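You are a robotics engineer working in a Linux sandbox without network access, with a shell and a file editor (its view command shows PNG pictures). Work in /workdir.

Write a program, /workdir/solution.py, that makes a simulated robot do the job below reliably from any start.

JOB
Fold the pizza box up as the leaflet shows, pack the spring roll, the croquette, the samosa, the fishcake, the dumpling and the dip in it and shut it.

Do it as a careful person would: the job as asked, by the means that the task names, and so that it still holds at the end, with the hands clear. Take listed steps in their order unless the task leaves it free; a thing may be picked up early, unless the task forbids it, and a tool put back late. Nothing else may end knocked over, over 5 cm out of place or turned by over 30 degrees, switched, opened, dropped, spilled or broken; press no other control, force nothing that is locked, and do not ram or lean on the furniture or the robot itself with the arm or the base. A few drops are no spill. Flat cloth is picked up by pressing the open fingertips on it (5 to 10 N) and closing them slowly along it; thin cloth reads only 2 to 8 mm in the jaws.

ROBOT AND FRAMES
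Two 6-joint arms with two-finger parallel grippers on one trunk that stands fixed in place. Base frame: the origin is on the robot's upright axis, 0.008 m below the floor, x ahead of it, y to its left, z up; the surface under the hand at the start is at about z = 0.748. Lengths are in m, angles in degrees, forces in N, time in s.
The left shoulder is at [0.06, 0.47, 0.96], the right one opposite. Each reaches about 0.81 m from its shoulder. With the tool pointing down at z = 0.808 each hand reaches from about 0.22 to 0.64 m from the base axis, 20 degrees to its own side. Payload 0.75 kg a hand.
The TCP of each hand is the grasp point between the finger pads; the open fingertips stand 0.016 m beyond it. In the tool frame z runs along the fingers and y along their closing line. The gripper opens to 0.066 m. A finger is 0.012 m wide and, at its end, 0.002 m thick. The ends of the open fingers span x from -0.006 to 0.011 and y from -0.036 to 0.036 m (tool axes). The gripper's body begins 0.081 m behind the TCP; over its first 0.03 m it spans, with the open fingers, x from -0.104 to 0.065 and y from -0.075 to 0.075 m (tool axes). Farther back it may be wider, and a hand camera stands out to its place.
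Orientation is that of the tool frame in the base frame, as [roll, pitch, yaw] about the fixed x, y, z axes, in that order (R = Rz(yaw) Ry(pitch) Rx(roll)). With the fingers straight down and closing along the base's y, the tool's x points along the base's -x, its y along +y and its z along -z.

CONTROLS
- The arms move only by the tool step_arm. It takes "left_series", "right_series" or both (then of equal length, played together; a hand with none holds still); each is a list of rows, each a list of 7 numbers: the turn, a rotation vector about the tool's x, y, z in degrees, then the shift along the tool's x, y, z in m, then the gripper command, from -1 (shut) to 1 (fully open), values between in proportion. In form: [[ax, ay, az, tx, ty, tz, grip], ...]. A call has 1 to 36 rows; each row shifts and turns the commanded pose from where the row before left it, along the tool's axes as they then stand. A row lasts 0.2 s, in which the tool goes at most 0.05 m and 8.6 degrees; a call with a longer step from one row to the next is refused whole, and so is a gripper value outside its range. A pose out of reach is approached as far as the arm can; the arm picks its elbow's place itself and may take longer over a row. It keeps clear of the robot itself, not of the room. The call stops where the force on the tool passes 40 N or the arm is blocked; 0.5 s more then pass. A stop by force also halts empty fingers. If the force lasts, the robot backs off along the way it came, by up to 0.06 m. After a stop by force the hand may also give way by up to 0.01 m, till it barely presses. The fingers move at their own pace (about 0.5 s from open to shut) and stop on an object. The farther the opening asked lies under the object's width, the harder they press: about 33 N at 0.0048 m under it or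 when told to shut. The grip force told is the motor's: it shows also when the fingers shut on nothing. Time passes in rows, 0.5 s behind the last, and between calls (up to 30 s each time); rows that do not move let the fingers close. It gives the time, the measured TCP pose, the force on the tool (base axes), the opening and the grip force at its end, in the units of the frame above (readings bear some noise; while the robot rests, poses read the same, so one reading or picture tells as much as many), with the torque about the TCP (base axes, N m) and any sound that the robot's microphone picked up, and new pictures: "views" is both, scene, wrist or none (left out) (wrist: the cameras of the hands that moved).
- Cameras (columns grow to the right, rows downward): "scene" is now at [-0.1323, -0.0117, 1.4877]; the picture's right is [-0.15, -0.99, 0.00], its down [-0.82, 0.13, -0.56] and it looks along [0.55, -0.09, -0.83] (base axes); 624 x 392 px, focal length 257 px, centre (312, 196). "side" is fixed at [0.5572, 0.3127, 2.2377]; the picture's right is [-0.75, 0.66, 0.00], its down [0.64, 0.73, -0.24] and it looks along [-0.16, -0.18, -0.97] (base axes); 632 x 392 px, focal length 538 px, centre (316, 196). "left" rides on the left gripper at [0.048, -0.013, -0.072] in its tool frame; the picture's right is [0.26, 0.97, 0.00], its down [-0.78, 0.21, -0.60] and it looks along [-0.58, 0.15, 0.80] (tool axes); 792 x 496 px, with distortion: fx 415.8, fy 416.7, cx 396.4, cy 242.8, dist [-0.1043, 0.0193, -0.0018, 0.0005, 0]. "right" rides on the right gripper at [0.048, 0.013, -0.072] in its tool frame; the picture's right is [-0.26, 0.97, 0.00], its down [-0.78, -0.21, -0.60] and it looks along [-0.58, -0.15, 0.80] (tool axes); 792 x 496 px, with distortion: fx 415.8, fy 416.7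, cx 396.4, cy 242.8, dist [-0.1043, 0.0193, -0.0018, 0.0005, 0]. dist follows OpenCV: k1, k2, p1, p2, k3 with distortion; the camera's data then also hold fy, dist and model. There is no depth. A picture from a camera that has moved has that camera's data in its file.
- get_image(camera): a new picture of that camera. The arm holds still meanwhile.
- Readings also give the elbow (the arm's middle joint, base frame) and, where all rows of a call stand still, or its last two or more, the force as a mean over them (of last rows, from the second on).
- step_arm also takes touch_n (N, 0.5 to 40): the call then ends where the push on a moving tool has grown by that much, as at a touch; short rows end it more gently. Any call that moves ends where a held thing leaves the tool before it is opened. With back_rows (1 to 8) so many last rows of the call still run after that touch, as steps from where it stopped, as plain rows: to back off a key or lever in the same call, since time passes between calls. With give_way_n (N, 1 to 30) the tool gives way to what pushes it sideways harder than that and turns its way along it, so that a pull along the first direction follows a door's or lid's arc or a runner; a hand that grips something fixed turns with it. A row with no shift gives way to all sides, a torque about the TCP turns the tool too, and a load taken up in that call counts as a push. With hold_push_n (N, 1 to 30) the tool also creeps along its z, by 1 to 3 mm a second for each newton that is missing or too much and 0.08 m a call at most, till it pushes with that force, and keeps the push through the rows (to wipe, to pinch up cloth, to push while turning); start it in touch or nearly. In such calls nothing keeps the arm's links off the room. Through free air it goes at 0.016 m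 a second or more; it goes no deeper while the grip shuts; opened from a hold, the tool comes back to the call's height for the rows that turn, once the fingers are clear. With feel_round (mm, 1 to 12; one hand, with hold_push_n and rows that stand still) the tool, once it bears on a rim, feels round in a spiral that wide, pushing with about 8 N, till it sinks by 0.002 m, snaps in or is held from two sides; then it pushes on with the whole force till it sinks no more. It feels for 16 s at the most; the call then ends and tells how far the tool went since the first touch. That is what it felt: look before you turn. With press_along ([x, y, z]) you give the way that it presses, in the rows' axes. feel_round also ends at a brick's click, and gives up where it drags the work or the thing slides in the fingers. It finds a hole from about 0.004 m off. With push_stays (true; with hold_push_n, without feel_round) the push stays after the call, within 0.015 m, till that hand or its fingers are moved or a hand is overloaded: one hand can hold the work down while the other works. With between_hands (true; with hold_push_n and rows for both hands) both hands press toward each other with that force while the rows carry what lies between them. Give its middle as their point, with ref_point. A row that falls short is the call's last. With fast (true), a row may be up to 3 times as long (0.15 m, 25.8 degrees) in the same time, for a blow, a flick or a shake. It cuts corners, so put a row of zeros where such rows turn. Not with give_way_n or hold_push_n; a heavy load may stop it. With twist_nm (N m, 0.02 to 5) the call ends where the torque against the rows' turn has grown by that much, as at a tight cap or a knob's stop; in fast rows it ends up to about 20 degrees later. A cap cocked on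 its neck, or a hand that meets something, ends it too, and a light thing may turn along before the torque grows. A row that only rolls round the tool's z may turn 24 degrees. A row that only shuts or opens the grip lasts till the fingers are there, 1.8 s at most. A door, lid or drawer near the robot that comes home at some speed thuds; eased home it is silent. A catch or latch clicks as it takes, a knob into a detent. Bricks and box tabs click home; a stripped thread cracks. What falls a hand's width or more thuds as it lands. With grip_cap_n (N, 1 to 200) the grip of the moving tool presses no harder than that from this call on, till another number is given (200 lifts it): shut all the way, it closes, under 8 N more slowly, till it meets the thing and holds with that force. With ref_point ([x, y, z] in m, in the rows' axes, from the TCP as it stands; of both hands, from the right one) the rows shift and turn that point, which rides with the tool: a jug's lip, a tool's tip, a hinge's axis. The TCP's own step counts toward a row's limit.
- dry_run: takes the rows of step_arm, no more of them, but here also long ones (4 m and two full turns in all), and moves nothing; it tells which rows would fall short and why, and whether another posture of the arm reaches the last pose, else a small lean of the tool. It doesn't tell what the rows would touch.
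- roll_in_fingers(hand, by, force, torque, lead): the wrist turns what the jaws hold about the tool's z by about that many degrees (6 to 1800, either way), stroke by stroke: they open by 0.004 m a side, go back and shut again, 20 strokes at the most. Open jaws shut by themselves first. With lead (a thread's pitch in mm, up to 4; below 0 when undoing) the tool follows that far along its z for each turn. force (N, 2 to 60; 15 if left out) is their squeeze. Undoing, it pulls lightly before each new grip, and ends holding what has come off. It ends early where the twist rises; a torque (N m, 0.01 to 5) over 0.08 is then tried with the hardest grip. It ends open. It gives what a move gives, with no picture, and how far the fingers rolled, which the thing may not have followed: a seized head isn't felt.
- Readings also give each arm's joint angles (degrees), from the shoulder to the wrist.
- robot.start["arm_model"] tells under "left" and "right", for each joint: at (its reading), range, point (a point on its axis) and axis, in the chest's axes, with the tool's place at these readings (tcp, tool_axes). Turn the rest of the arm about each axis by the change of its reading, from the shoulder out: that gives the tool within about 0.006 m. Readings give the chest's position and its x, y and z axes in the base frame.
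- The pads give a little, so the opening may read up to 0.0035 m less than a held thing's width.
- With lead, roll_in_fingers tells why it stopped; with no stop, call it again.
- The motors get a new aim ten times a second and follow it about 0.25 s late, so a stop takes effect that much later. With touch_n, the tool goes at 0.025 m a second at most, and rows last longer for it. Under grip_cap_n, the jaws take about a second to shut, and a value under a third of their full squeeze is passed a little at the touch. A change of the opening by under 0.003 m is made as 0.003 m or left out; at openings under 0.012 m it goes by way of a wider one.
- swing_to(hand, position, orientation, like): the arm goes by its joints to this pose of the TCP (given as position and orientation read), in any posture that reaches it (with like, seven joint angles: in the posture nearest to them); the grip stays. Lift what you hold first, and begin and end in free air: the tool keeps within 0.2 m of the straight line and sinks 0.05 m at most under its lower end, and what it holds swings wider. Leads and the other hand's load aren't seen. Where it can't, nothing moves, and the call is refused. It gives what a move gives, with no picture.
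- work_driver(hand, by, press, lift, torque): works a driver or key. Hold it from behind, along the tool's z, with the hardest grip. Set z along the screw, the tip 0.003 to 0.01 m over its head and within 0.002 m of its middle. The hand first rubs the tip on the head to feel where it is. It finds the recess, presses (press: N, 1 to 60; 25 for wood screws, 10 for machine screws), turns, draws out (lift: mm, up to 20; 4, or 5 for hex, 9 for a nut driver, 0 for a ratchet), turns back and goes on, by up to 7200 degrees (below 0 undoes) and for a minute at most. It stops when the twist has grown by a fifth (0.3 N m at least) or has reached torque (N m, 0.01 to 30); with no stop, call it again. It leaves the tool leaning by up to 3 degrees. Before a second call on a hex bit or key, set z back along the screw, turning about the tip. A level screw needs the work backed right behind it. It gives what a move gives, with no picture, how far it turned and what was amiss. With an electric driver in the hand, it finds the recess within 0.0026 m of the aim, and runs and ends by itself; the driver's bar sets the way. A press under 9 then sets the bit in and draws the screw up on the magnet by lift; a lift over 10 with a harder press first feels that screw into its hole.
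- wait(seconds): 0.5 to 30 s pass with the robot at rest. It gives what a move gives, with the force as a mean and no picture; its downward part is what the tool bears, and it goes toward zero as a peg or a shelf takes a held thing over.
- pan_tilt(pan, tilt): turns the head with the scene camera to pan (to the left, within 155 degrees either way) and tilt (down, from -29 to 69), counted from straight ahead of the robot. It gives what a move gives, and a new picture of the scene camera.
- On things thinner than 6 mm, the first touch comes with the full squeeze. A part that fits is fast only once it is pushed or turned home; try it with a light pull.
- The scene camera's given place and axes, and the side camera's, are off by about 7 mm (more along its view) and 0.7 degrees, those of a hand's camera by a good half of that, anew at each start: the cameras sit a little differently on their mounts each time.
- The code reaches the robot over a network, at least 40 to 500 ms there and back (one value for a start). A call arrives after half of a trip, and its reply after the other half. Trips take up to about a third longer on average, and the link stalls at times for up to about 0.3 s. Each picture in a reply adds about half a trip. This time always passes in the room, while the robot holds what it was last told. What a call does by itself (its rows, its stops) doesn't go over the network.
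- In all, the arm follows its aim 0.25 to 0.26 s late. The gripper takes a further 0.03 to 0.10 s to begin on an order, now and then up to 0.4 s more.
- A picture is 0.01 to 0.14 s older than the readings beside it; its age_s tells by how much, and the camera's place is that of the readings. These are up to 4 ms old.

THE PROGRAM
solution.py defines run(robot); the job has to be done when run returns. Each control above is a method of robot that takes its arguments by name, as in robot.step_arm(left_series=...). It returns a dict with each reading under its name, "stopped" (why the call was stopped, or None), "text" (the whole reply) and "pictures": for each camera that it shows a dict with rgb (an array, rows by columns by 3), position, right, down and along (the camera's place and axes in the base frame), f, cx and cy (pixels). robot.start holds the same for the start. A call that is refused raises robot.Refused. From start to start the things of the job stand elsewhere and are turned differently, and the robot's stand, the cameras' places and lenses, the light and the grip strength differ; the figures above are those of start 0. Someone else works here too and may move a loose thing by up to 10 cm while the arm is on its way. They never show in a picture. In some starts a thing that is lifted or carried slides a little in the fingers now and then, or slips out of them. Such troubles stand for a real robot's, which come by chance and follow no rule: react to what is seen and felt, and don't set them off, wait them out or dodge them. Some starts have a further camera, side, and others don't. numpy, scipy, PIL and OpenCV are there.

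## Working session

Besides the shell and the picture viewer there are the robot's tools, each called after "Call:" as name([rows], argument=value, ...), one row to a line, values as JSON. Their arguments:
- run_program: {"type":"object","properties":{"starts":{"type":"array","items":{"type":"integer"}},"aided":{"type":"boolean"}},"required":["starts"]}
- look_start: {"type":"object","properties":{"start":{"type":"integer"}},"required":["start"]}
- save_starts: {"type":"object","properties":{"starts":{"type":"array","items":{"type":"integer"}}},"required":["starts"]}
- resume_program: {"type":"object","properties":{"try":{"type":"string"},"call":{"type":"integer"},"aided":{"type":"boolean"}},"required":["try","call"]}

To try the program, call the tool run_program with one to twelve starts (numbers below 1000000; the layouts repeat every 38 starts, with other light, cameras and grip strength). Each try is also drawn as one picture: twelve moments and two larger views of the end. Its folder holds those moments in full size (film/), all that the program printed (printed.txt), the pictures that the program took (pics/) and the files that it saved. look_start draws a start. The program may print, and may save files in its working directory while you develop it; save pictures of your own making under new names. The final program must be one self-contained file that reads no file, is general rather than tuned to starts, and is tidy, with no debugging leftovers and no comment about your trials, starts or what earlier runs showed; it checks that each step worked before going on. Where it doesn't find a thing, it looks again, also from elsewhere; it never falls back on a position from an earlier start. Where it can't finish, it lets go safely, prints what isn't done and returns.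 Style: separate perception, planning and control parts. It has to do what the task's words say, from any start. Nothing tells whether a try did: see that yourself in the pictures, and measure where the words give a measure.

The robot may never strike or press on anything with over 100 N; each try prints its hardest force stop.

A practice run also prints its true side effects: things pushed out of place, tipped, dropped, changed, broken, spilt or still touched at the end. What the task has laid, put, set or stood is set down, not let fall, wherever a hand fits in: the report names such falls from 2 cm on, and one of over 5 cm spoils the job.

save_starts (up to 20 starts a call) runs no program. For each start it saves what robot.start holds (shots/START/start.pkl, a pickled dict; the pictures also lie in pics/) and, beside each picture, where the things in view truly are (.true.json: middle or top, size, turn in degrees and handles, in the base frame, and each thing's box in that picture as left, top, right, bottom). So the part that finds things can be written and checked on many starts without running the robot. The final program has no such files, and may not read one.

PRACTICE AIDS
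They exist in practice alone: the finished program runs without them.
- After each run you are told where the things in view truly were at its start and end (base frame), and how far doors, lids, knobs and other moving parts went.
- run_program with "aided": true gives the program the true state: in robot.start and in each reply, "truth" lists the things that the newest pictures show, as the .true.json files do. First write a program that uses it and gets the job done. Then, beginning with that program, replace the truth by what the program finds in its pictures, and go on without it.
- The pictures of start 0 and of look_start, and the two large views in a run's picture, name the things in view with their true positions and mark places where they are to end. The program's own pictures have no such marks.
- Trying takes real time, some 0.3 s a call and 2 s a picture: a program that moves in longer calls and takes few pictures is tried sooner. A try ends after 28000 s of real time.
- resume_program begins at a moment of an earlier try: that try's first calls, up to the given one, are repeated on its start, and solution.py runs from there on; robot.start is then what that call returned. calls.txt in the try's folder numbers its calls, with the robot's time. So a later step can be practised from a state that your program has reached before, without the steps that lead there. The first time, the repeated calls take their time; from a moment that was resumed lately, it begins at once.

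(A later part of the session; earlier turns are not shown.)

```bash
cd /workdir && cat old/src/e_arm.py old/src/z_dev.py mk.sh out.sh; cat dev/lib.py dev/ed.py dev/worlds.py
```

```text
# ---------------------------------------------------------------------------
# Control: one arm
# ---------------------------------------------------------------------------

JOINT_STIFFNESS = np.array([80, 220, 200, 80, 100, 20])  # N m a radian
MOST_ROWS = 36


class Setback(Exception):
    """A step could not be done."""


class Arm:
    """Moves the true fingertips of one soft arm, allowing for sag, friction and wanted forces."""

    def __init__(self, robot, side):
        self.robot, self.side, self.reply = robot, side, robot.start
        self.offsets = np.zeros(6)  # true joint angles less the read ones
        self.trim = np.zeros(6)  # what is left of the following error, learnt on the way
        self.heading = np.zeros(6)  # the way each joint last turned, from -1 to 1
        self.force, self.force_point = np.zeros(3), np.zeros(3)
        self.gap = FULL_GAP
        self.goal = self.read_joints()
        lifted = forward(side, self.goal + self.give(self.goal)[0]) @ inverse(TIP)
        if np.linalg.norm(turn_vector(turn(Y, 180) @ lifted[:3, :3])) < 3:
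            lifted[:3, :3] = turn(Y, 180)
        self.command = lifted

    def reading(self, name):
        return np.asarray(self.reply[f"{self.side}_{name}"], float)

    def read_joints(self):
        return np.delete(self.reading("joint angles"), 2) * JOINT_SIGN[self.side]

    @property
    def aim(self):
        return forward(self.side, self.goal + self.offsets)

    @property
    def tip(self):
        q = self.read_joints()
        tip = forward(self.side, q + self.offsets)
        tip[:3, 3] += self.reading("position") - (forward(self.side, q) @ inverse(TIP))[:3, 3]
        return tip

    def give(self, q):
        """Lead that each joint needs against the arm's weight and against its friction."""
        elbow, wrist, tip = arm_chain(self.side, q)
        weight = 8.7 * elbow + 8.9 * wrist + 2.9 * tip[:3, 3] - 20.5 * SHOULDER[self.side]
        load = weight @ turn(Z, q[0])[:, 0]
        return np.array([0, 0.4 - 0.24 * load, -0.3, 0, 0, 0]), np.array([0.33, 0.11 * load, 0.42, 0.05, 0.07, 0.3])

    def rows_to(self, q, force, gap):
        """Rows that bring the read joint angles to q while the fingertips exert the force."""
        self.heading = np.clip(self.heading + (q - self.goal) / 0.25, -1, 1)
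        self.goal = q
        sag, friction = self.give(q)
        lead = friction * self.heading
        if force.any():
            point = apply(forward(self.side, q), self.force_point)
            slopes = [apply(forward(self.side, q + step), self.force_point) - point for step in np.eye(6) / 100]
            push = np.degrees(np.array(slopes) @ force / np.radians(0.01) / JOINT_STIFFNESS)
            lead = push + np.where(lead * push < 0, lead * np.exp(-(push / friction) ** 2), lead)
        rows = []
        target = forward(self.side, q + sag + lead + self.trim) @ inverse(TIP)
        for step in between(self.command, target, 0.049, 8.5):
            change, self.command = inverse(self.command) @ step, step
            rows.append([*turn_vector(change[:3, :3]).tolist(), *change[:3, 3].tolist(), 2 * gap / FULL_GAP - 1])
        return rows

    def follow(self, path, gap=None, push=None, at=None, loaded=False, **options):
        """Goes through true joint angles; the push (N, base axes) is built up on the way."""
        if gap is not None:
            self.gap = float(np.clip(gap, 0, FULL_GAP))
        if at is not None:
            self.force_point = np.asarray(at, float)
        forces = np.linspace(self.force, self.force if push is None else push * np.ones(3), len(path) + 1)[1:]
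        steps = list(zip(path, forces))
        while steps:
            rows, sources = [], []
            for i, (q, self.force) in enumerate(steps):
                rows += self.rows_to(q - self.offsets, self.force, self.gap)
                sources += [i] * (len(rows) - len(sources))
                if len(rows) > MOST_ROWS - 4:
                    break
            self.reply = self.robot.step_arm(**{f"{self.side}_series": rows}, **options)
            trouble = [text for name, text in self.reply.items() if "out of reach" in name] or [self.reply["stopped"]]
            if not trouble[0]:
                steps = steps[sources[-1] + 1:]
                continue
            self.take_stock()
            if "left the tool" not in trouble[0] or loaded:
                self.force = np.zeros(3)
                raise Setback(f"the {self.side} arm was held up: {trouble[0]}")
            steps = steps[sources[min(int(re.search(r"row (\d+)", trouble[0])[1]), len(rows)) - 1]:]

    def take_stock(self):
        """After a stop the robot commands the pose that it measures."""
        self.goal = self.read_joints()
        self.command = forward(self.side, self.goal) @ inverse(TIP)
        self.trim = np.zeros(6)

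    def move(self, *poses, shift=0.02, degrees=5, **options):
        """Goes straight from pose to pose."""
        path, last = [], self.aim
        for target in poses:
            path += [joints_for(self.side, step) for step in between(last, target, shift, degrees)]
            last = target
        if any(q is None for q in path):
            raise Setback(f"a pose is out of the {self.side} arm's reach")
        self.follow(path, **options)

    def stay(self, rows=2, **options):
        self.follow([self.goal + self.offsets] * rows, **options)

    def settle(self, within=0.001):
        """Takes up the following error in free air."""
        for _ in range(4):
            if np.linalg.norm(self.tip[:3, 3] - self.aim[:3, 3]) < within:
                return
            lag = self.goal - self.read_joints()
            self.trim += lag * [0.8, 0.8, 0.8, 0.5, 0.5, 0.5]
            self.heading = np.clip(self.heading + lag / 0.15, -1, 1)
            self.stay(1)

# ---- development harness ----
import pickle, builtins, time, traceback, base64, zlib
np.set_printoptions(precision=4, suppress=True, linewidth=200)
class Log:
    def __init__(s,robot):
        s.robot=robot; s.log=[]; s.start=robot.start; s.Refused=robot.Refused; s.add('start',{},robot.start)
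    def add(s,n,k,r):
        s.log.append((n,k,{a:(b if a!='pictures' else {c:{x:y for x,y in p.items() if x!='rgb'} for c,p in b.items()}) for a,b in r.items()}))
        for c,p in r.get('pictures',{}).items(): cv2.imwrite('c%04d_%s.jpg'%(s.n(),c),p['rgb'][...,::-1],[cv2.IMWRITE_JPEG_QUALITY,97,cv2.IMWRITE_JPEG_SAMPLING_FACTOR,cv2.IMWRITE_JPEG_SAMPLING_FACTOR_444])
        if r.get('stopped'): dbg('STOPPED',r['stopped'])
        for a in r:
            if a not in s.start and not any(w in a for w in('joints allow','mean force','taken','would fall','stops so far','stopped in')): dbg('NOTE',a,r[a])
    def n(s): return len(s.log)-1+CALL0
    def truth(s): return {t['name'].replace('pizza box ',''):t for t in s.log[-1][2].get('truth',[])}
    def __getattr__(s,n):
        def f(**k):
            r=getattr(s.robot,n)(**k); s.add(n,k,r); return r
        return f
    def __reduce__(s): return (_thelog,())
def _thelog(): return LOG
OUT=None
def dbg(*a):
    builtins.print('[%d]'%LOG.n() if LOG else '',*a,file=OUT,flush=True)
def tr():
    t=LOG.truth(); b=t.get('pizza box')
    return (f"box {b['centre']} y{b['yaw']} t{b['tilt']} " if b else '')+' '.join(''.join(w[0] for w in k.split())+'=%g'%v['now'] for k,v in t.items() if 'now' in v and abs(v['now'])>1.5)
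class _P(pickle.Pickler):
    def persistent_id(s,o):
        if o is LOG: return 'LOG'
        if isinstance(o,type) and globals().get(o.__name__) is o and o.__module__==Log.__module__: return o.__name__
class _U(pickle.Unpickler):
    def persistent_load(s,i): return globals()[i]
def dump(name,state):
    with open(name,'wb') as f: _P(f).dump(state)
def checkpoint(name,state):
    dump('ck_%s.pkl'%name,(LOG.n(),state)); dbg('CHECKPOINT',name,tr())
LOG=None; CALL0=0
def run(robot):
    global LOG,OUT,CALL0
    OUT=open('out.txt','w'); LOG=Log(robot); state=None
    if RESUME: CALL0,state=_U(open(RESUME,'rb')).load()
    try: main(LOG,state)
    except Exception as e: dbg('EXC',[(f.name,f.lineno) for f in traceback.extract_tb(e.__traceback__)][1:],repr(e))
    finally: pickle.dump(LOG.log,open('log.pkl','wb'))
#!/bin/bash
# mk.sh experiment.py [checkpoint.pkl]
cd /workdir
(cat src/a_geom.py src/b_box.py src/e_arm.py src/x_quick.py src/z_dev.py $1; if [ -n "$2" ]; then echo "RESUME='/workdir/$2'"; else echo "RESUME=None"; fi) > solution.py
python3 -m py_compile solution.py
#!/bin/bash
cd /workdir; cat $(ls -d runs/* | tail -1)/out.txt | sed 's/  */ /g; s/\[ /[/g'
import pickle,json,glob,sys,time,os
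for f in sorted(glob.glob('/workdir/src/[a-y]_*.py')): exec(compile(open(f).read(),f,'exec'))
np.set_printoptions(precision=3,suppress=True,linewidth=200)
def things(s):
    T={}
    for f in glob.glob(f'/workdir/shots/{s}/pics/*.true.json'):
        for t in json.load(open(f))['things']: T[t['name']]=t
    return T
def overlay(view,world,eye=None,names=PARTS,scale=1.0):
    eye=view.eye if eye is None else eye; im=np.clip(view.colour[...,::-1]*view.calibration.gains[view.camera][::-1]*190,0,255).astype(np.uint8).copy(); im[view.hidden,0]=110
    e=match_edges(view,eye,world,names,0.002,3); uv=view.project(moved(part_frames(world)[e.parts],e.points),eye); im=cv2.resize(im,None,fx=scale,fy=scale,interpolation=cv2.INTER_AREA)
    for p,w in zip((uv+0.5)*scale-0.5,e.weights): cv2.circle(im,np.int32(p*16).tolist(),20,(0,0,255) if w==0 else (0,255,0) if w==1 else (255,255,0),-1,16,4)
    return im
def sheet(ims,cols,out='/tmp/m.png',labels=None):
    h=max(i.shape[0] for i in ims);w=max(i.shape[1] for i in ims); S=np.zeros((h*((len(ims)+cols-1)//cols),w*cols,3),np.uint8)
    for k,i in enumerate(ims):
        S[k//cols*h:,k%cols*w:][:i.shape[0],:i.shape[1]]=i
        if labels: cv2.putText(S,str(labels[k]),(k%cols*w+3,k//cols*h+14),0,0.5,(0,255,255),1,16)
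    cv2.imwrite(out,S)
import sys,glob
def rep(old,new,count=1):
    hits=[f for f in glob.glob('/workdir/src/*.py') if old in open(f).read()]
    assert len(hits)==1,(old[:70],hits); s=open(hits[0]).read(); assert count==0 or s.count(old)==count,(old[:70],s.count(old)); open(hits[0],'w').write(s.replace(old,new))
def span(a,b,new):
    hits=[f for f in glob.glob('/workdir/src/*.py') if a in open(f).read()]
    assert len(hits)==1,(a,hits); s=open(hits[0]).read(); assert s.count(a)==1,a; i=s.index(a); j=s.index(b,i+len(a)) if b else len(s); open(hits[0],'w').write(s[:i]+new+s[j:])
exec(open('/workdir/dev/lib.py').read())
from multiprocessing import Pool
def one(s):
    r=pickle.load(open(f'/workdir/shots/{s}/start.pkl','rb')); cal=Calibration(); V=[View(r,c,cal) for c in CAMERAS]; F={v.camera:match_fingers([v]) for v in V[:2]}; V=[View(r,c,cal) for c in CAMERAS]; learn_table_colour(V)
    try: w=find_things(V,TABLE_GUESS)
    except Setback as e: print(s,e); return None
    w=calibrate(V,F,w,(40,30,20,10,6)); learn_table_colour(V,w); T=things(s); b=T['pizza box']
    c2=Calibration(); c2.offsets=cal.offsets; v2=View(r|{'pictures':{'scene':r['pictures']['side']}},'scene',c2); learn_table_colour([v2]+[View(r,c,c2) for c in HANDS],w)
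    w.table_map=map_table(V+[v2],w); f=find_foods([V[1]],FOODS,place(w.board),0.15,w.table_height+0.01); err=place(w.box.frame)-b['centre']
    e=[match_edges(v,v.eye,w,['leaflet'],0.002,3).weights for v in V[:2]]
    print(s,(err*1e3).round().astype(int),round(yaw_of(w.box.frame)-b['yaw']),'leaf',place(w.leaflet)[:2].round(2),round(yaw_of(w.leaflet)),np.concatenate(e).mean().round(1),' '.join(n[:2]+str(round(1e3*np.linalg.norm((place(F)-T[n]['centre'])[:2]))) for n,F in f.items() if n in T),flush=True)
    return w.box.frame,w.board,w.leaflet,w.table_map
if __name__=='__main__':
    cv2.setNumThreads(1); R=Pool(2).map(one,range(38),1); pickle.dump(R,open('/workdir/dev/worlds.pkl','wb'))
    sheet([np.uint8(np.dstack([r[3][0]>0,r[3][1]>0,r[3][0]>0])[::-1,::-1][::2,::2]*200) for r in R if r],8,labels=[i for i,r in enumerate(R) if r])
```

```bash
cd /workdir && cat old/src/x_quick.py; cat old/src/b_box.py
```

```text
HALF=[(0,-0.2127),(0.038,-0.2127),(0.041,-0.2155),(0.072,-0.2155),(0.075,-0.2127),(0.0965,-0.2127),(0.0985,-0.165),(0.1055,-0.162),(0.142,-0.162),(0.1515,-0.142),(0.1515,-0.1032),(0.1529,-0.1032),(0.1529,0.1032),(0.1515,0.1032),(0.1515,0.141),(0.142,0.1605),(0.1055,0.1605),(0.104,0.1645),(0.113,0.1695),(0.122,0.178),(0.132,0.193),(0.141,0.21),(0.141,0.337),(0.098,0.353),(0.098,0.36),(0.093,0.36),(0.083,0.403),(0,0.403)]
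MOUNT={s:inverse(TIP)@pose((0.0484,-0.0127*k,-0.0725),axes((-0.5767,0.1527*k,0.8026),np.array((0.2559*k,0.9667,0)))) for s,k in zip(HANDS,(1,-1))}
def proj(c,cam,P):
    Q=(P-cam[:3,3])@cam[:3,:3]; z=np.maximum(Q[...,2],1e-4); x=Q[...,0]/z;y=Q[...,1]/z
    if 'dist' in c:
        k1,k2,p1,p2,k3=c['dist']; r2=np.minimum(x*x+y*y,9); g=1+k1*r2+k2*r2*r2
        x,y=x*g+2*p1*x*y+p2*(r2+2*x*x),y*g+p1*(r2+2*y*y)+2*p2*x*y
    return np.stack([c['f']*x+c['cx'],c.get('fy',c['f'])*y+c['cy']],-1)
def samples():
    H=np.array(HALF); poly=np.vstack([H,H[-2:0:-1]*[-1,1]]);P=[];N=[]
    for a,b in zip(poly,np.roll(poly,-1,0)):
        L=np.linalg.norm(b-a); d=(b-a)/L
        if L>0.012:
            for s in np.arange(0.004,L-0.003,0.005): P.append([*(a+d*s),0.003]); N.append([d[1],-d[0],0])
    return np.array(P),np.array(N)
def normals(c,cam,P,T,N):
    uv=proj(c,cam,P); n=unit((proj(c,cam,P+1e-4*T)-uv)[:,::-1]*[1,-1]); return uv,n*np.sign(np.sum(n*(proj(c,cam,P+1e-3*N)-uv),1))[:,None]
def fitview(c,cam):
    P,N=samples(); f=cv2.GaussianBlur(c['rgb'].astype(np.float32),(0,0),1.0)+4; ch,lum=np.log(f[...,0]/f[...,2]),f.mean(2)
    dark=cv2.dilate((lum<0.45*np.percentile(lum,70)).astype(np.uint8),np.ones((3,3))); dark=cv2.dilate(cv2.morphologyEx(dark,cv2.MORPH_OPEN,np.ones((11,11))),np.ones((7,7)))
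    for rg in (50,40,25,12,6,4):
        uv,n=normals(c,cam,P,np.cross(Z,N),N); s=np.arange(-rg-2,rg+2.1,0.5); G=uv[:,None]+n[:,None]*s[None,:,None]
        v=map_coordinates(ch,[G[...,1],G[...,0]],order=1); bad=map_coordinates(dark,[G[...,1],G[...,0]],order=0,cval=1)>0
        g=v[:,:-8]-v[:,8:]; g[bad[:,:-8]|bad[:,8:]]=0; k=g.argmax(1); ok=(g.max(1)>0.12)&(k>0)&(k<g.shape[1]-1)&(apply(inverse(cam),P)[:,2]>0.03)
        w=np.maximum(g-0.7*g.max(1)[:,None],0)*(abs(np.arange(g.shape[1])-k[:,None])<7); tgt=uv+n*((w*s[4:-4]).sum(1)/(w.sum(1)+1e-9))[:,None]
        def res(x): return np.r_[np.sum((proj(c,cam@small_pose(x),P[ok])-tgt[ok])*n[ok],1),x[:3]/0.06*rg/8,x[3:]/0.01*rg/8]
        x=least_squares(res,np.zeros(6),loss='cauchy',f_scale=rg/5,x_scale=0.01).x; k=np.where(ok)[0][abs(res(x)[:-6])<2]; cam=cam@small_pose(x)
    return cam,P[k],tgt[k],n[k]
def fitfingers(c,h,gap):
    x0,x1,t,a,b,cc,d=-0.0022,0.0075,0.0024,0.275,0.06,0.294,0.166; E=[]
    for s in(1,-1):
        S=np.array([1,s,1]); o=np.array([-0.0027,gap/2,0])
        for p,q,n in(([x0+.001,0,0],[x1-.001,0,0],6),([x0-a*.002,b*.002,-.002],[x0-a*.03,b*.03,-.03],8),([x1+cc*.002,t+d*.002,-.002],[x1+cc*.025,t+d*.025,-.025],8)):
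            P=np.linspace((o+p)*S,(o+q)*S,n); E.append(np.c_[P,np.tile(unit(P[-1]-P[0]),(n,1)),unit(P-(o+[0.002,0.002,-0.015])*S)])
    E=np.vstack(E); lum=cv2.GaussianBlur(c['rgb'].astype(np.float32).mean(2),(0,0),0.8); x=np.zeros(6)
    for rg in(35,20,8,4,3):
        uv,n=normals(c,MOUNT[h]@small_pose(x),E[:,:3],E[:,3:6],E[:,6:]); s=np.arange(-rg-2,rg+2.1,0.5); G=uv[:,None]+n[:,None]*s[None,:,None]; v=map_coordinates(lum,[G[...,1],G[...,0]],order=1)
        g=v[:,8:]-v[:,:-8]; k=(g/(v[:,:-8]+10)).argmax(1); g=g*(abs(np.arange(g.shape[1])-k[:,None])<7); w=np.maximum(g-0.7*g.max(1)[:,None],0); tgt=uv+n*((w*s[4:-4]).sum(1)/(w.sum(1)+1e-9))[:,None]
        x=least_squares(lambda x:np.r_[np.sum((proj(c,MOUNT[h]@small_pose(x),E[:,:3])-tgt)*n,1),x[:3]/.003,x[3:]/.004],x,loss='soft_l1',f_scale=rg/6,x_scale=0.01).x
    return x,E[:,:3],tgt,n
def calibrate(arms,box,views):
    def B(x): return box@flat_pose(*x[:3],x[3])
    def res(x):
        out=[]
        for h,q,c,P,tgt,n in views:
            y=x[4+12*HANDS.index(h):][:12]; out.append(np.sum((proj(c,inverse(B(x))@forward(h,q+y[:6])@MOUNT[h]@small_pose(y[6:]),P)-tgt)*n,1)/6)
        for h in HANDS:
            y=x[4+12*HANDS.index(h):][:12]; _,P,tgt,n=arms[h].fing
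            out+=[np.sum((proj(LOG.start['pictures'][h],MOUNT[h]@small_pose(y[6:]),P)-tgt)*n,1)/3,y/[.8,.6,.8,2.5,2.5,2.5,.005,.005,.005,.004,.004,.004]]
        return np.concatenate(out+[x[:4]/[.001,.001,.001,.3]])
    x=least_squares(res,np.zeros(28),x_scale='jac').x; dbg('cal',x[:4],x[4:16],x[16:],res(x).std()*6)
    for h in HANDS: y=x[4+12*HANDS.index(h):][:12]; a=arms[h]; a.offsets=y[:6]; a.mount=y[6:]
    return B(x)
def tool(p,z,yaw): return pose(p,axes(z,turn(Z,yaw)@-X))
def setup(robot):
    arms={h:Arm(robot,h) for h in HANDS}; b=robot.truth()['pizza box']; box=pose(Z*b['foot_top_z'][0])@truebox(); views=[]
    for h,a in arms.items(): a.fing=fitfingers(robot.start['pictures'][h],h,0.066); a.mount=a.fing[0]
    arms['right'].move(tool((0.3,-0.35,1.0),-Z,0))
    for h,L in(('left',[((-0.08,0,0.22),(-.3,0,-1),0),((-0.06,0.12,0.12),(-.3,0,-1),0),((-0.02,0.0,0.12),-Z,-90),((0.0,0.05,0.1),-Z,-160),((-0.04,-0.05,0.1),(.5,0,-1),0),((-0.08,0.25,0.25),-Z,0)]),
               ('right',[((-0.06,-0.14,0.22),(-.2,.3,-1),0),((-0.03,-0.12,0.12),(0,.3,-1),50),((0,-0.07,0.09),(0,.8,-1),90),((0.0,-0.09,0.1),(.2,.5,-1),150),((-0.08,-0.25,0.2),-Z,70)])):
        for p,z,yaw in L:
            a=arms[h]; a.move(*[box@tool(p,z,yaw)]*2,shift=0.04,degrees=8); c=robot.get_image(camera=h)['pictures'][h]; cam,*o=fitview(c,inverse(box)@a.tip@MOUNT[h]@small_pose(a.mount)); views.append((h,a.read_joints(),c,*o))
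    return arms,calibrate(arms,box,views)
def truebox():
    th=LOG.truth(); M={'front wall':(0,-.1067),'left side':(-.1015,0),'right side':(.1015,0),'back wall':(0,.1066),'wall top':(0,-.1578),'inner wall':(0,-.1644),'lid':(0,.158),'lid flap':(0,.36)}
    M={k:v for k,v in M.items() if k in th and abs(th[k]['pivot'][2]-th['pizza box']['centre'][2])<0.004}
    A=[0j]+[complex(*M[k]) for k in M if k in th];B=[complex(*th['pizza box']['centre'][:2])]+[complex(*th[k]['pivot'][:2]) for k in M if k in th];A=np.array(A);B=np.array(B)
    a=np.angle(np.sum((B-B.mean())*np.conj(A-A.mean()))+0.004*np.exp(1j*np.radians(th['pizza box']['yaw']))); o=B.mean()-A.mean()*np.exp(1j*a)
    return flat_pose(o.real,o.imag,0,np.degrees(a))
def brief(a,box,*x):
    dbg(a.side[0],*x,(apply(inverse(box),a.aim[:3,3])*1e3).round().astype(int),((a.tip[:3,3]-a.aim[:3,3])@box[:3,:3]*1e3).round().astype(int),'F',np.round(a.reading('wrist_force')).astype(int),'gap %.1f f %.1f'%(a.reading('finger_gap')*1e3,a.reading('finger_force')),tr().split(' t',1)[-1])
def tname(n): return n.replace('near','left').replace('far','right').replace('wing','lid wing')
class W:
    def __init__(s,arms,box): s.arms=arms; s.off=box@inverse(truebox()); s.box=Box(box)
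    def look(s,cam='scene'):
        for c in ('scene',cam):
            LOG.get_image(camera=c); t=LOG.truth()
            if c=='scene': s.box.frame=s.off@truebox()@pose(Z*CARD/2)
            for n in PANELS:
                if tname(n) in t: s.box.angles[n]=t[tname(n)]['now']
            pv=[(n,t[tname(n)]['pivot']) for n in('lid','lid flap','near wing','far wing') if tname(n) in t]
            if pv:
                K=('back wall','lid'); x0=np.array([s.box.angles[k] for k in K],float); wt=np.array([1 if k in t else 1e-5 for k in K])
                x=least_squares(lambda x:np.concatenate([(s.box.folded(dict(zip(K,x))).crease_frame(n,0)[:3,3]-p)[1:] for n,p in pv]+[(x-x0)*wt]),x0+[0,5]).x; s.box.angles.update(zip(K,x.round(1).tolist()))
            if cam=='scene': break
        return s.box
def spin(a,T):
    c=[T,T@pose(rotation=turn(Z,180))]; q=[joints_for(a.side,t) for t in c]
    return 0 if abs(q[0][5])<=abs(q[1][5]) else 180
def goto(a,T,h=0.12,**k):
    z=max(T[2,3],0.745+h); up=a.aim.copy(); up[2,3]=max(z,up[2,3]); a.move(up,**k); U=T.copy(); U[2,3]=z
    while joints_for(a.side,U) is None and U[2,3]>T[2,3]: U[2,3]-=0.01
    q0,q1=a.goal+a.offsets,joints_for(a.side,U); a.follow(np.linspace(q0,q1,int(abs(q1-q0).max()/6)+2)[1:]); a.move(T)
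def margin(a,poses):
    m=99
    for T in poses:
        q=joints_for(a.side,T)
        if q is None: return -99
        m=min(m,(q-JOINT_RANGE[:,0]).min(),(JOINT_RANGE[:,1]-q).min(),q[4]-10,q[2]-15)
    return m
def ratchet(w,a,name,along,bm,stop=99):
    wd=PANELS[name].width; gap=lambda:float(a.reading('finger_gap'))
    for cycle in range(7):
        box=w.look(a.side); th=box.angles[name]
        if name=='inner wall': th+=box.angles['wall top']; box=box.folded({'wall top':0,'front wall':0})
        C=box.crease_frame(name,0)@pose(Y*along); reach=wd*np.cos(np.radians(th))+0.0015*np.sin(np.radians(th)); d=0.062-reach
        if th<20: d=min(d,0.015)
        if th>stop: return
        R0=axes(-Z,Y); R0=R0@turn(Z,spin(a,C@pose(rotation=R0))); e=-X@R0; z0=CARD/2; g0=min(0.066,d+reach+0.005)
        def P(z,b,g): return C@pose((-d,0,z+z0),turn(-Y,b))@pose(X*g/2,R0)
        tips=lambda:apply(inverse(C)@a.tip,[e*gap()/2,-e*gap()/2])[:,2]
        (goto if cycle==0 else Arm.move)(a,P(0.05,-2.5,g0),gap=g0); b0=-6.5 if th<5 else -1; a.move(P(0.012,b0,g0)); a.settle(0.0015)
        if th<5:
            a.move(P(0.004,b0,g0),shift=0.005); a.stay(3,push=-10*Z,at=-e*g0/2); zt=tips()[1]
            a.move(*[P(0,0,g0)]*3,degrees=3,push=-20*Z-5*C[:3,0],at=e*g0/2); z0=tips()[0]; b0=0
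            for i in range(4):
                h=tips()[1]-zt
                if 0.0002<h<0.0008: break
                b0-=np.degrees((h-0.0005)/g0); a.move(*[P(0,b0,g0)]*3)
            dbg('level',i,round(b0,1),(np.array([zt,z0,*tips()])*1e3).round(1))
        else: a.move(P(0,b0,g0),shift=0.005); a.stay(3,push=-17*Z,at=e*g0/2)
        a.move(*[P(0,b0,g0-0.005)]*3,gap=g0-0.013,grip_cap_n=18 if th<10 else 10); g1=gap()
        for b in np.linspace(b0,bm,5)[1:]:
            g=gap(); a.move(P(0,b,g-0.001),degrees=3,at=e*g/2,gap=g-0.007,push=-np.interp(b,[15,30],[20 if th<10 else 17,14])*Z-5*C[:3,0]*(th<10),grip_cap_n=float(np.interp(b,[17,30],[18,14])) if th<10 else 9)
            if gap()<g-0.005: break
        brief(a,C,round(b),round((g0-g1)*1e3,1))
        if gap()<g-0.005 and th>15:
            for i in range(8):
                g=gap(); a.move(P(0,b,max(g-0.01,0)),gap=g-0.012,at=e*g/2,push=-15*Z)
                if gap()>g-0.003 or gap()<0.025: break
            if gap()<0.025:
                a.move(P(0.004,b,gap()),push=0); a.stay(3,gap=0,grip_cap_n=15); brief(a,C,'grip'); a.move(P(0.004,0,0.025)); a.stay(2,gap=0.066); a.move(P(0.07,0,0.066)); return
        a.move(P(0.003,b,gap()+0.002),gap=gap()+0.002,push=0); a.move(P(0.003,b,0.066),gap=0.066)
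        a.move(P(0.05,0,0.066))
def overfold(w,a,name,along,top,hold):
    box=w.look(a.side); wd=PANELS[name].width
    G=lambda th,r,R=None:box.crease_frame(name,th)@pose((r,along,0),R0 if R is None else R)
    R0=max(((min(margin(a,[G(t,0.02,R) for t in range(75,top+1,5)]),12)-abs(p)/20,R) for p in(0,20,-20) for R in[turn(Z,p)@axes(-X,Y),turn(Z,p)@axes(-X,-Y)]),key=lambda v:v[0])[1]
    th=box.angles[name]; C=box.crease_frame(name,90); out=wd*np.cos(np.radians(th))/2; S=lambda r:C@pose((r,along,-out),R0)
    goto(a,S(0.07),gap=0.066); a.move(S(0.008)); a.move(G(90,0.008),gap=0,grip_cap_n=15,shift=0.004); a.stay(5); brief(a,C,'grip')
    a.move(G(125,0.008),degrees=4); a.move(G(80,0.008)); a.stay(2,gap=0.02); r=wd-0.02
    a.move(G(75,r),shift=0.006); a.stay(3,gap=0,grip_cap_n=25); brief(a,C,'regrip')
    a.move(*[G(t,r) for t in np.linspace(75,top,14)]); brief(a,C,'top'); LOG.wait(seconds=hold)
    a.move(*[G(t,r) for t in np.linspace(top,82,10)]); a.stay(2,gap=0.03); a.move(G(90,0.07)); brief(a,C,'done',tr()[:34])
def ear(w,a,name,top,hold):
    box=w.look(a.side); up=np.sign(box.crease_frame(name,0)[2,1]); R0=axes(-up*Y,X); R0=R0@turn(Z,spin(a,box.crease_frame(name,75)@pose(rotation=R0))); par=PANELS[name].parent
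    G=lambda th,h,b=box:b.crease_frame(name,th)@pose((0.04,up*h,0),R0)
    goto(a,G(0,0.045),gap=0.03); a.move(G(0,0.005)); a.settle(); a.stay(3,gap=0,grip_cap_n=20); LOG.get_image(camera=a.side); brief(a,box.frame,'grip')
    b=box.folded({par:88}); a.move(*[G(t,0.005,b) for t in np.linspace(0,top,28)],degrees=8); brief(a,box.frame,'top',tr()); LOG.wait(seconds=hold)
    a.move(*[G(t,0.005,b) for t in np.linspace(top,82,10)],degrees=8); a.stay(2,gap=0.03); a.move(G(82,0.045)); brief(a,box.frame,'done',tr())
def carry(w,a,name,along,x,y,yaw):
    box=w.look(a.side); R0=axes(-X,Y); R0=R0@turn(Z,spin(a,box.crease_frame(name,90)@pose(Y*along,R0)))
    G=lambda b,r:b.crease_frame(name,87)@pose((r,along,0),R0)
    goto(a,G(box,0.07),gap=0.04); a.move(G(box,0.015)); a.settle(); a.stay(4,gap=0,grip_cap_n=20); new=box.placed(flat_pose(x,y,box.frame[2,3],yaw))
    a.move(*[G(box.placed(f),0.015) for f in between(box.frame,new.frame,0.01,2)]); a.stay(2,gap=0.04); a.move(G(new,0.07)); dbg(tr())

def front(w,t=40,xr=-0.065,xl=0.07):
    L,R=w.arms['left'],w.arms['right']; box=w.look('left'); B=box.frame
    goto(L,B@tool((0,0.04,0.012),-Z,90),gap=0.066); L.move(B@tool((0,0.04,0.001),-Z,90),shift=0.004); L.stay(3,push=-10*Z,at=(0,0,0)); box=w.look('left'); B=box.frame
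    Rt=turn(X,t)@axes(-Z,-X); up=turn(X,t)@Y
    def U(p,g=0): return B@pose(np.array(p)-up*g/2,Rt)
    def on(f,a,b,s,o=0.002): p=apply(inverse(B)@box.folded({'front wall':f,'wall top':a}).crease_frame('inner wall',b),(s,0,-o)); p[0]=xr; return p
    a0=np.array([box.angles[k] for k in('front wall','wall top','inner wall')]); e=on(*a0,0.05); dbg('edge',e,joints_for('right',U(e)),joints_for('right',U(on(90,70,65,0.022),0.04)))
    goto(R,U((xr,e[1]-0.012,0.03)),gap=0,grip_cap_n=10); R.move(U((xr,e[1]-0.012,0.003))); R.settle(); R.move(U((xr,e[1]+0.006,0.003)),shift=0.004); brief(R,B,'under',tr())
    P=lambda u,h,g:U((xr,-0.1067+u/1e3,h/1e3),g/1e3)
    R.move(P(-85,22,0),P(-68,43,0),P(-43,63,0),shift=0.008); R.move(P(-43,63,50),gap=0.05,shift=0.012)
    for u,h in((-12,72),(15,68),(35,63),(36,53)):
        R.move(P(u,h,50),shift=0.006); w.look('right'); brief(R,B,u,h)
    R.settle(0.003); w.look('right'); brief(R,B,u,h)
    checkpoint('over',w)
def home(w,xl=0.07):
    L,R=w.arms['left'],w.arms['right']; B=w.box.frame
    P=lambda g,h:B@tool((xl,-0.1067-0.002+g/2e3,h/1e3),-Z,0)
    L.stay(2,push=0); goto(L,P(43,85),gap=0.055); w.look('left'); L.move(P(43,52),shift=0.008)
    for g,h in ((43,50),(40,36),(35,25),(31,14),(29,7),(22,7),(12,7),(12,7)):
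        L.move(*[P(g,h)]*3,gap=(g if g>12 else 0)/1e3,grip_cap_n=200 if h<10 else 15,push=-5*Z*(h>20)); w.look('left'); brief(L,B,g,h,tr()[:30])
    R.move(R.aim@pose(-Z*0.06),gap=0.05); L.stay(2,gap=0.04,push=0); L.move(L.aim@pose(-Z*0.08)); w.look('left'); dbg(tr())
def seat(w):
    L=w.arms['left']; B=w.look('left').frame; P=lambda h:B@tool((0,-0.1067+0.004,h),-Z,90)
    goto(L,P(0.065),gap=0.04); L.settle(); L.move(P(0.054))
    for f in (4,8,14,20): L.stay(3,push=-f*Z,at=(0,0,0)); w.look('left'); brief(L,B,f)
    L.stay(2,push=0); L.move(P(0.12)); w.look('left'); dbg(tr())

def hold_tray(w,f=15):
    R=w.arms['right']; B=w.look('left').frame; Q=lambda h:B@pose((0,-0.1067+0.004,h),turn(X,45)@axes(-Z,-X)); goto(R,Q(0.065),gap=0); R.settle(); R.move(Q(0.054)); R.stay(3,push=-f*Z,at=(0,0,0))
def raise_lid(w,top):
    L=w.arms['left']; box=w.look('left'); B=box.frame; Rt=turn(X,-40)@axes(-Z,-X); Rt=Rt@turn(Z,spin(L,B@pose((0,0.4,0.02),Rt))); U=lambda y,z:B@pose((0,y,z),Rt)
    goto(L,U(0.415,0.03),gap=0,grip_cap_n=10); L.move(U(0.415,0.004)); L.settle(); L.move(U(0.39,0.004),shift=0.004)
    def on(t,s): return B@pose(apply(inverse(B)@box.folded({'back wall':min(t,90)}).crease_frame('lid',max(t-90,0)),(s,0,-0.002)),Rt)
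    for t0,t1 in((2,30),(30,90),(90,top)):
        L.move(*[on(t,np.interp(t,[2,20,60],[0.23,0.19,0.15])) for t in np.linspace(t0,t1,10)]); w.look('left'); brief(L,B,t1)
    L.move(*[on(t,0.15) for t in np.linspace(top,25,14)]); L.move(on(25,0.3)); w.look('left'); brief(L,B)
def wing(w,name,top,holds):
    a=w.arms['left']; box=w.look(a.side); up=np.sign(box.crease_frame(name,0)[2,1]); z=-up*Y*np.cos(.35)-X*np.sin(.35)
    G=lambda th,h,R=None:box.crease_frame(name,th)@pose((0.031,up*0.053,0),R0 if R is None else R)@pose(-Z*h)
    c=[(margin(a,[G(t,0,R) for t in range(0,top+1,10)]),R) for R in(axes(z,X),axes(z,-X))]; dbg([m for m,_ in c]); R0=max(c,key=lambda v:v[0])[1]
    goto(a,G(0,0.05),h=0.36,gap=0.04); a.move(G(0,0)); a.settle(); a.stay(4,gap=0,grip_cap_n=25); LOG.get_image(camera=a.side); brief(a,box.frame,'grip')
    for hold in holds:
        a.move(*[G(t,0) for t in np.linspace(box.angles[name],top,24)],degrees=8); LOG.get_image(camera=a.side); brief(a,box.frame,'top',tr()[:34])
        for i in range(0,hold,30): LOG.wait(seconds=min(30,hold-i))
        a.move(*[G(t,0) for t in np.linspace(top,85,10)],degrees=8); a.stay(3,gap=0.035); box=w.look('left'); brief(a,box.frame,'rest',hold)
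        if hold!=holds[-1]: a.stay(4,gap=0)
    a.move(G(85,0.06))
def lift_lid(w,top,hold):
    a=w.arms['left']; box=w.look('left'); B=box.frame; R0=axes(-X,Y); R0=R0@turn(Z,spin(a,box.crease_frame('lid flap',90)@pose(rotation=R0)))
    def G(t,f,r=0.02): return box.folded({'back wall':min(t,88),'lid':max(t-88,0)}).crease_frame('lid flap',f)@pose((r,0,0),R0)
    goto(a,G(0,55,0.07),gap=0.03); a.move(G(0,55,0.025)); a.settle(); a.stay(4,gap=0,grip_cap_n=25); brief(a,B,'grip')
    fl=lambda t:np.interp(t,[0,35,90,135],[55,55,0,-15])
    for t0,t1 in((0,30),(30,88),(88,top)):
        a.move(*[G(t,fl(t),0.025) for t in np.linspace(t0,t1,12)]); w.look('left'); brief(a,B,t1,tr()[:36],a.read_joints())
    LOG.wait(seconds=hold)
    a.move(*[G(t,10,0.025) for t in np.linspace(top-20,75,10)]); a.stay(3,gap=0.05); a.move(G(75,10,0.08)); w.look('left'); brief(a,B,tr()[:36])
def hold_side(w,f=12,p=35,y=-0.01):
    R=w.arms['right']; B=w.look('left').frame; Rt=turn(X,p)@axes(-Z,Y); Q=lambda h:B@pose((-0.102,y,0.03),Rt)@pose(-Z*h); dbg(joints_for('right',Q(0)))
    goto(R,Q(0.06),gap=0.04); R.move(Q(0)); R.settle(); R.stay(4,gap=0,grip_cap_n=200); R.stay(3,push=-f*Z,at=(0,0,0)); brief(R,B,'hold')
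def ear2(w,a,name,top,holds):
    box=w.look(a.side); up=np.sign(box.crease_frame(name,0)[2,1]); R0=axes(-up*Y,X); R0=R0@turn(Z,spin(a,box.crease_frame(name,120)@pose(rotation=R0)))
    G=lambda th,h:box.crease_frame(name,th)@pose((0.04,up*h,0),R0); t0=box.angles[name]
    goto(a,G(t0,0.045),gap=0.03); a.move(G(t0,0.005)); a.settle()
    for hold in holds:
        a.stay(3,gap=0,grip_cap_n=20); a.move(*[G(t,0.005) for t in np.linspace(t0,top,14)],degrees=8); LOG.get_image(camera=a.side); brief(a,box.frame,'top',tr()[:34],a.reading('moment'))
        for i in range(0,hold,30): LOG.wait(seconds=min(30,hold-i))
        t0=85; a.move(*[G(t,0.005) for t in np.linspace(top,t0,10)],degrees=8); a.stay(3,gap=0.04); LOG.get_image(camera=a.side); brief(a,box.frame,'rest',hold)
    a.move(G(t0,0.045))
def twist(w,a,name,r,h,top,hold,end,pitches=(0,),high=0.12):
    box=w.look(a.side); up=np.sign(box.crease_frame(name,0)[2,1]); t0=box.angles[name]
    G=lambda th,o=0,R=None:box.crease_frame(name,th)@pose((r,up*h,0),R0 if R is None else R)@pose(-Z*o)
    c=[(min(margin(a,[G(t,0,R) for t in np.linspace(t0,top,12)]+[G(t0,0.04,R)]),8)-i/10,R,p) for i,p in enumerate(pitches) for z in[turn(Z,-up*p)@(-up*Y)] for R in(axes(z,X),axes(z,-X))]; m,R0,p=max(c,key=lambda v:v[0]); dbg(name,m,p)
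    goto(a,G(t0,0.04),h=high,gap=0.04); a.move(G(t0)); a.settle(); a.stay(6,gap=0,grip_cap_n=25); brief(a,box.frame,'grip')
    a.move(*[G(t) for t in np.linspace(t0,top,22)],degrees=8); LOG.wait(seconds=hold); w.look('left'); brief(a,box.frame,'top',tr()[:34])
    a.move(*[G(t) for t in np.linspace(top,end,9)],degrees=8); a.stay(3,gap=0.03); a.move(G(end,0.045)); w.look('left'); dbg({k:v for k,v in w.box.angles.items() if k in(name,'lid','back wall','lid flap')})
def lidstate(w):
    b=w.look('left'); dbg({k:float(v) for k,v in b.angles.items() if k in('near wing','far wing','lid','back wall','lid flap')},[k for k in LOG.truth() if 'lid' in k or 'back wall' in k]); return b

# ---------------------------------------------------------------------------
# Box model
# ---------------------------------------------------------------------------
# The box frame lies in the middle of the floor panel, half way through the card,
# with y toward the lid. Outlines are given as on the flat blank.

CARD = 0.003
Panel = namedtuple("Panel", "parent crease outward width outline")


def box_panels():
    def mirrored(half):
        return half + [(-x, y) for x, y in reversed(half)]

    def add(name, parent, crease, outward, outline):
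        corners = np.array([(x, y, 0) for x, y in outline])
        if np.cross(corners, np.roll(corners, -1, 0))[:, 2].sum() < 0:
            corners = corners[::-1]
        crease = np.array([*crease, 0])
        panels[name] = Panel(parent, crease, outward, ((corners - crease) @ outward).max(), corners)

    panels = {}
    add("floor", None, (0, 0), X, mirrored([(0.1015, -0.1067), (0.1015, 0.1066)]))
    add("front wall", "floor", (0, -0.1067), -Y, mirrored([(0.103, -0.1067), (0.103, -0.1578)]))
    add("wall top", "front wall", (0, -0.1578), -Y, mirrored([(0.103, -0.1578), (0.0985, -0.1644)]))
    add("inner wall", "wall top", (0, -0.1644), -Y, mirrored([(0.0985, -0.1644), (0.0965, -0.2127)]))
    add("back wall", "floor", (0, 0.1066), Y, mirrored([(0.102, 0.1066), (0.102, 0.158)]))
    add("lid", "back wall", (0, 0.158), Y, mirrored([(0.0965, 0.158), (0.0965, 0.36)]))
    add("lid flap", "lid", (0, 0.36), Y, mirrored([(0.093, 0.36), (0.083, 0.403)]))
    for name, s in ("near", -1), ("far", 1):
        def sided(outline):
            return [(s * x, y) for x, y in outline]

        add(f"{name} side", "floor", (s * 0.1015, 0), s * X,
            sided([(0.1015, -0.1032), (0.1529, -0.1032), (0.1529, 0.1032), (0.1015, 0.1032)]))
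        for end, e, tip in ("front", -1, 0.162), ("back", 1, 0.1605):
            add(f"{name} {end} ear", f"{name} side", (s * 0.1285, e * 0.1032), e * Y,
                sided([(0.1055, e * 0.1032), (0.1515, e * 0.1032), (0.1515, e * (tip - 0.02)),
                       (0.142, e * tip), (0.1055, e * tip)]))
        add(f"{name} wing", "lid", (s * 0.0965, 0.273), s * X,
            sided([(0.0965, 0.163), (0.104, 0.1645), (0.113, 0.1695), (0.122, 0.178), (0.132, 0.193),
                   (0.141, 0.21), (0.141, 0.337), (0.0965, 0.3535)]))
    return panels


PANELS = box_panels()


def fold_axis(name):
    return np.cross(PANELS[name].outward, Z)


class Box:
    """Where the box is and how far each crease is folded (degrees)."""

    def __init__(self, frame, angles=None):
        self.frame = frame
        self.angles = {name: 0.0 for name in PANELS} | (angles or {})

    def folded(self, angles):
        return Box(self.frame, self.angles | angles)

    def placed(self, frame):
        return Box(frame, self.angles)

    def panel_frame(self, name):
        """Takes a panel's points from the flat blank to the base frame."""
        panel = PANELS[name]
        if panel.parent is None:
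            return self.frame
        fold = pose(panel.crease, turn(fold_axis(name), self.angles[name])) @ pose(-panel.crease)
        return self.panel_frame(panel.parent) @ fold

    def crease_frame(self, name, angle):
        """Frame in the middle of a crease: x runs out along the panel folded by the angle, z is its inner face."""
        panel = PANELS[name]
        return self.folded({name: angle}).panel_frame(name) @ pose(panel.crease, axes(Z, panel.outward))
```

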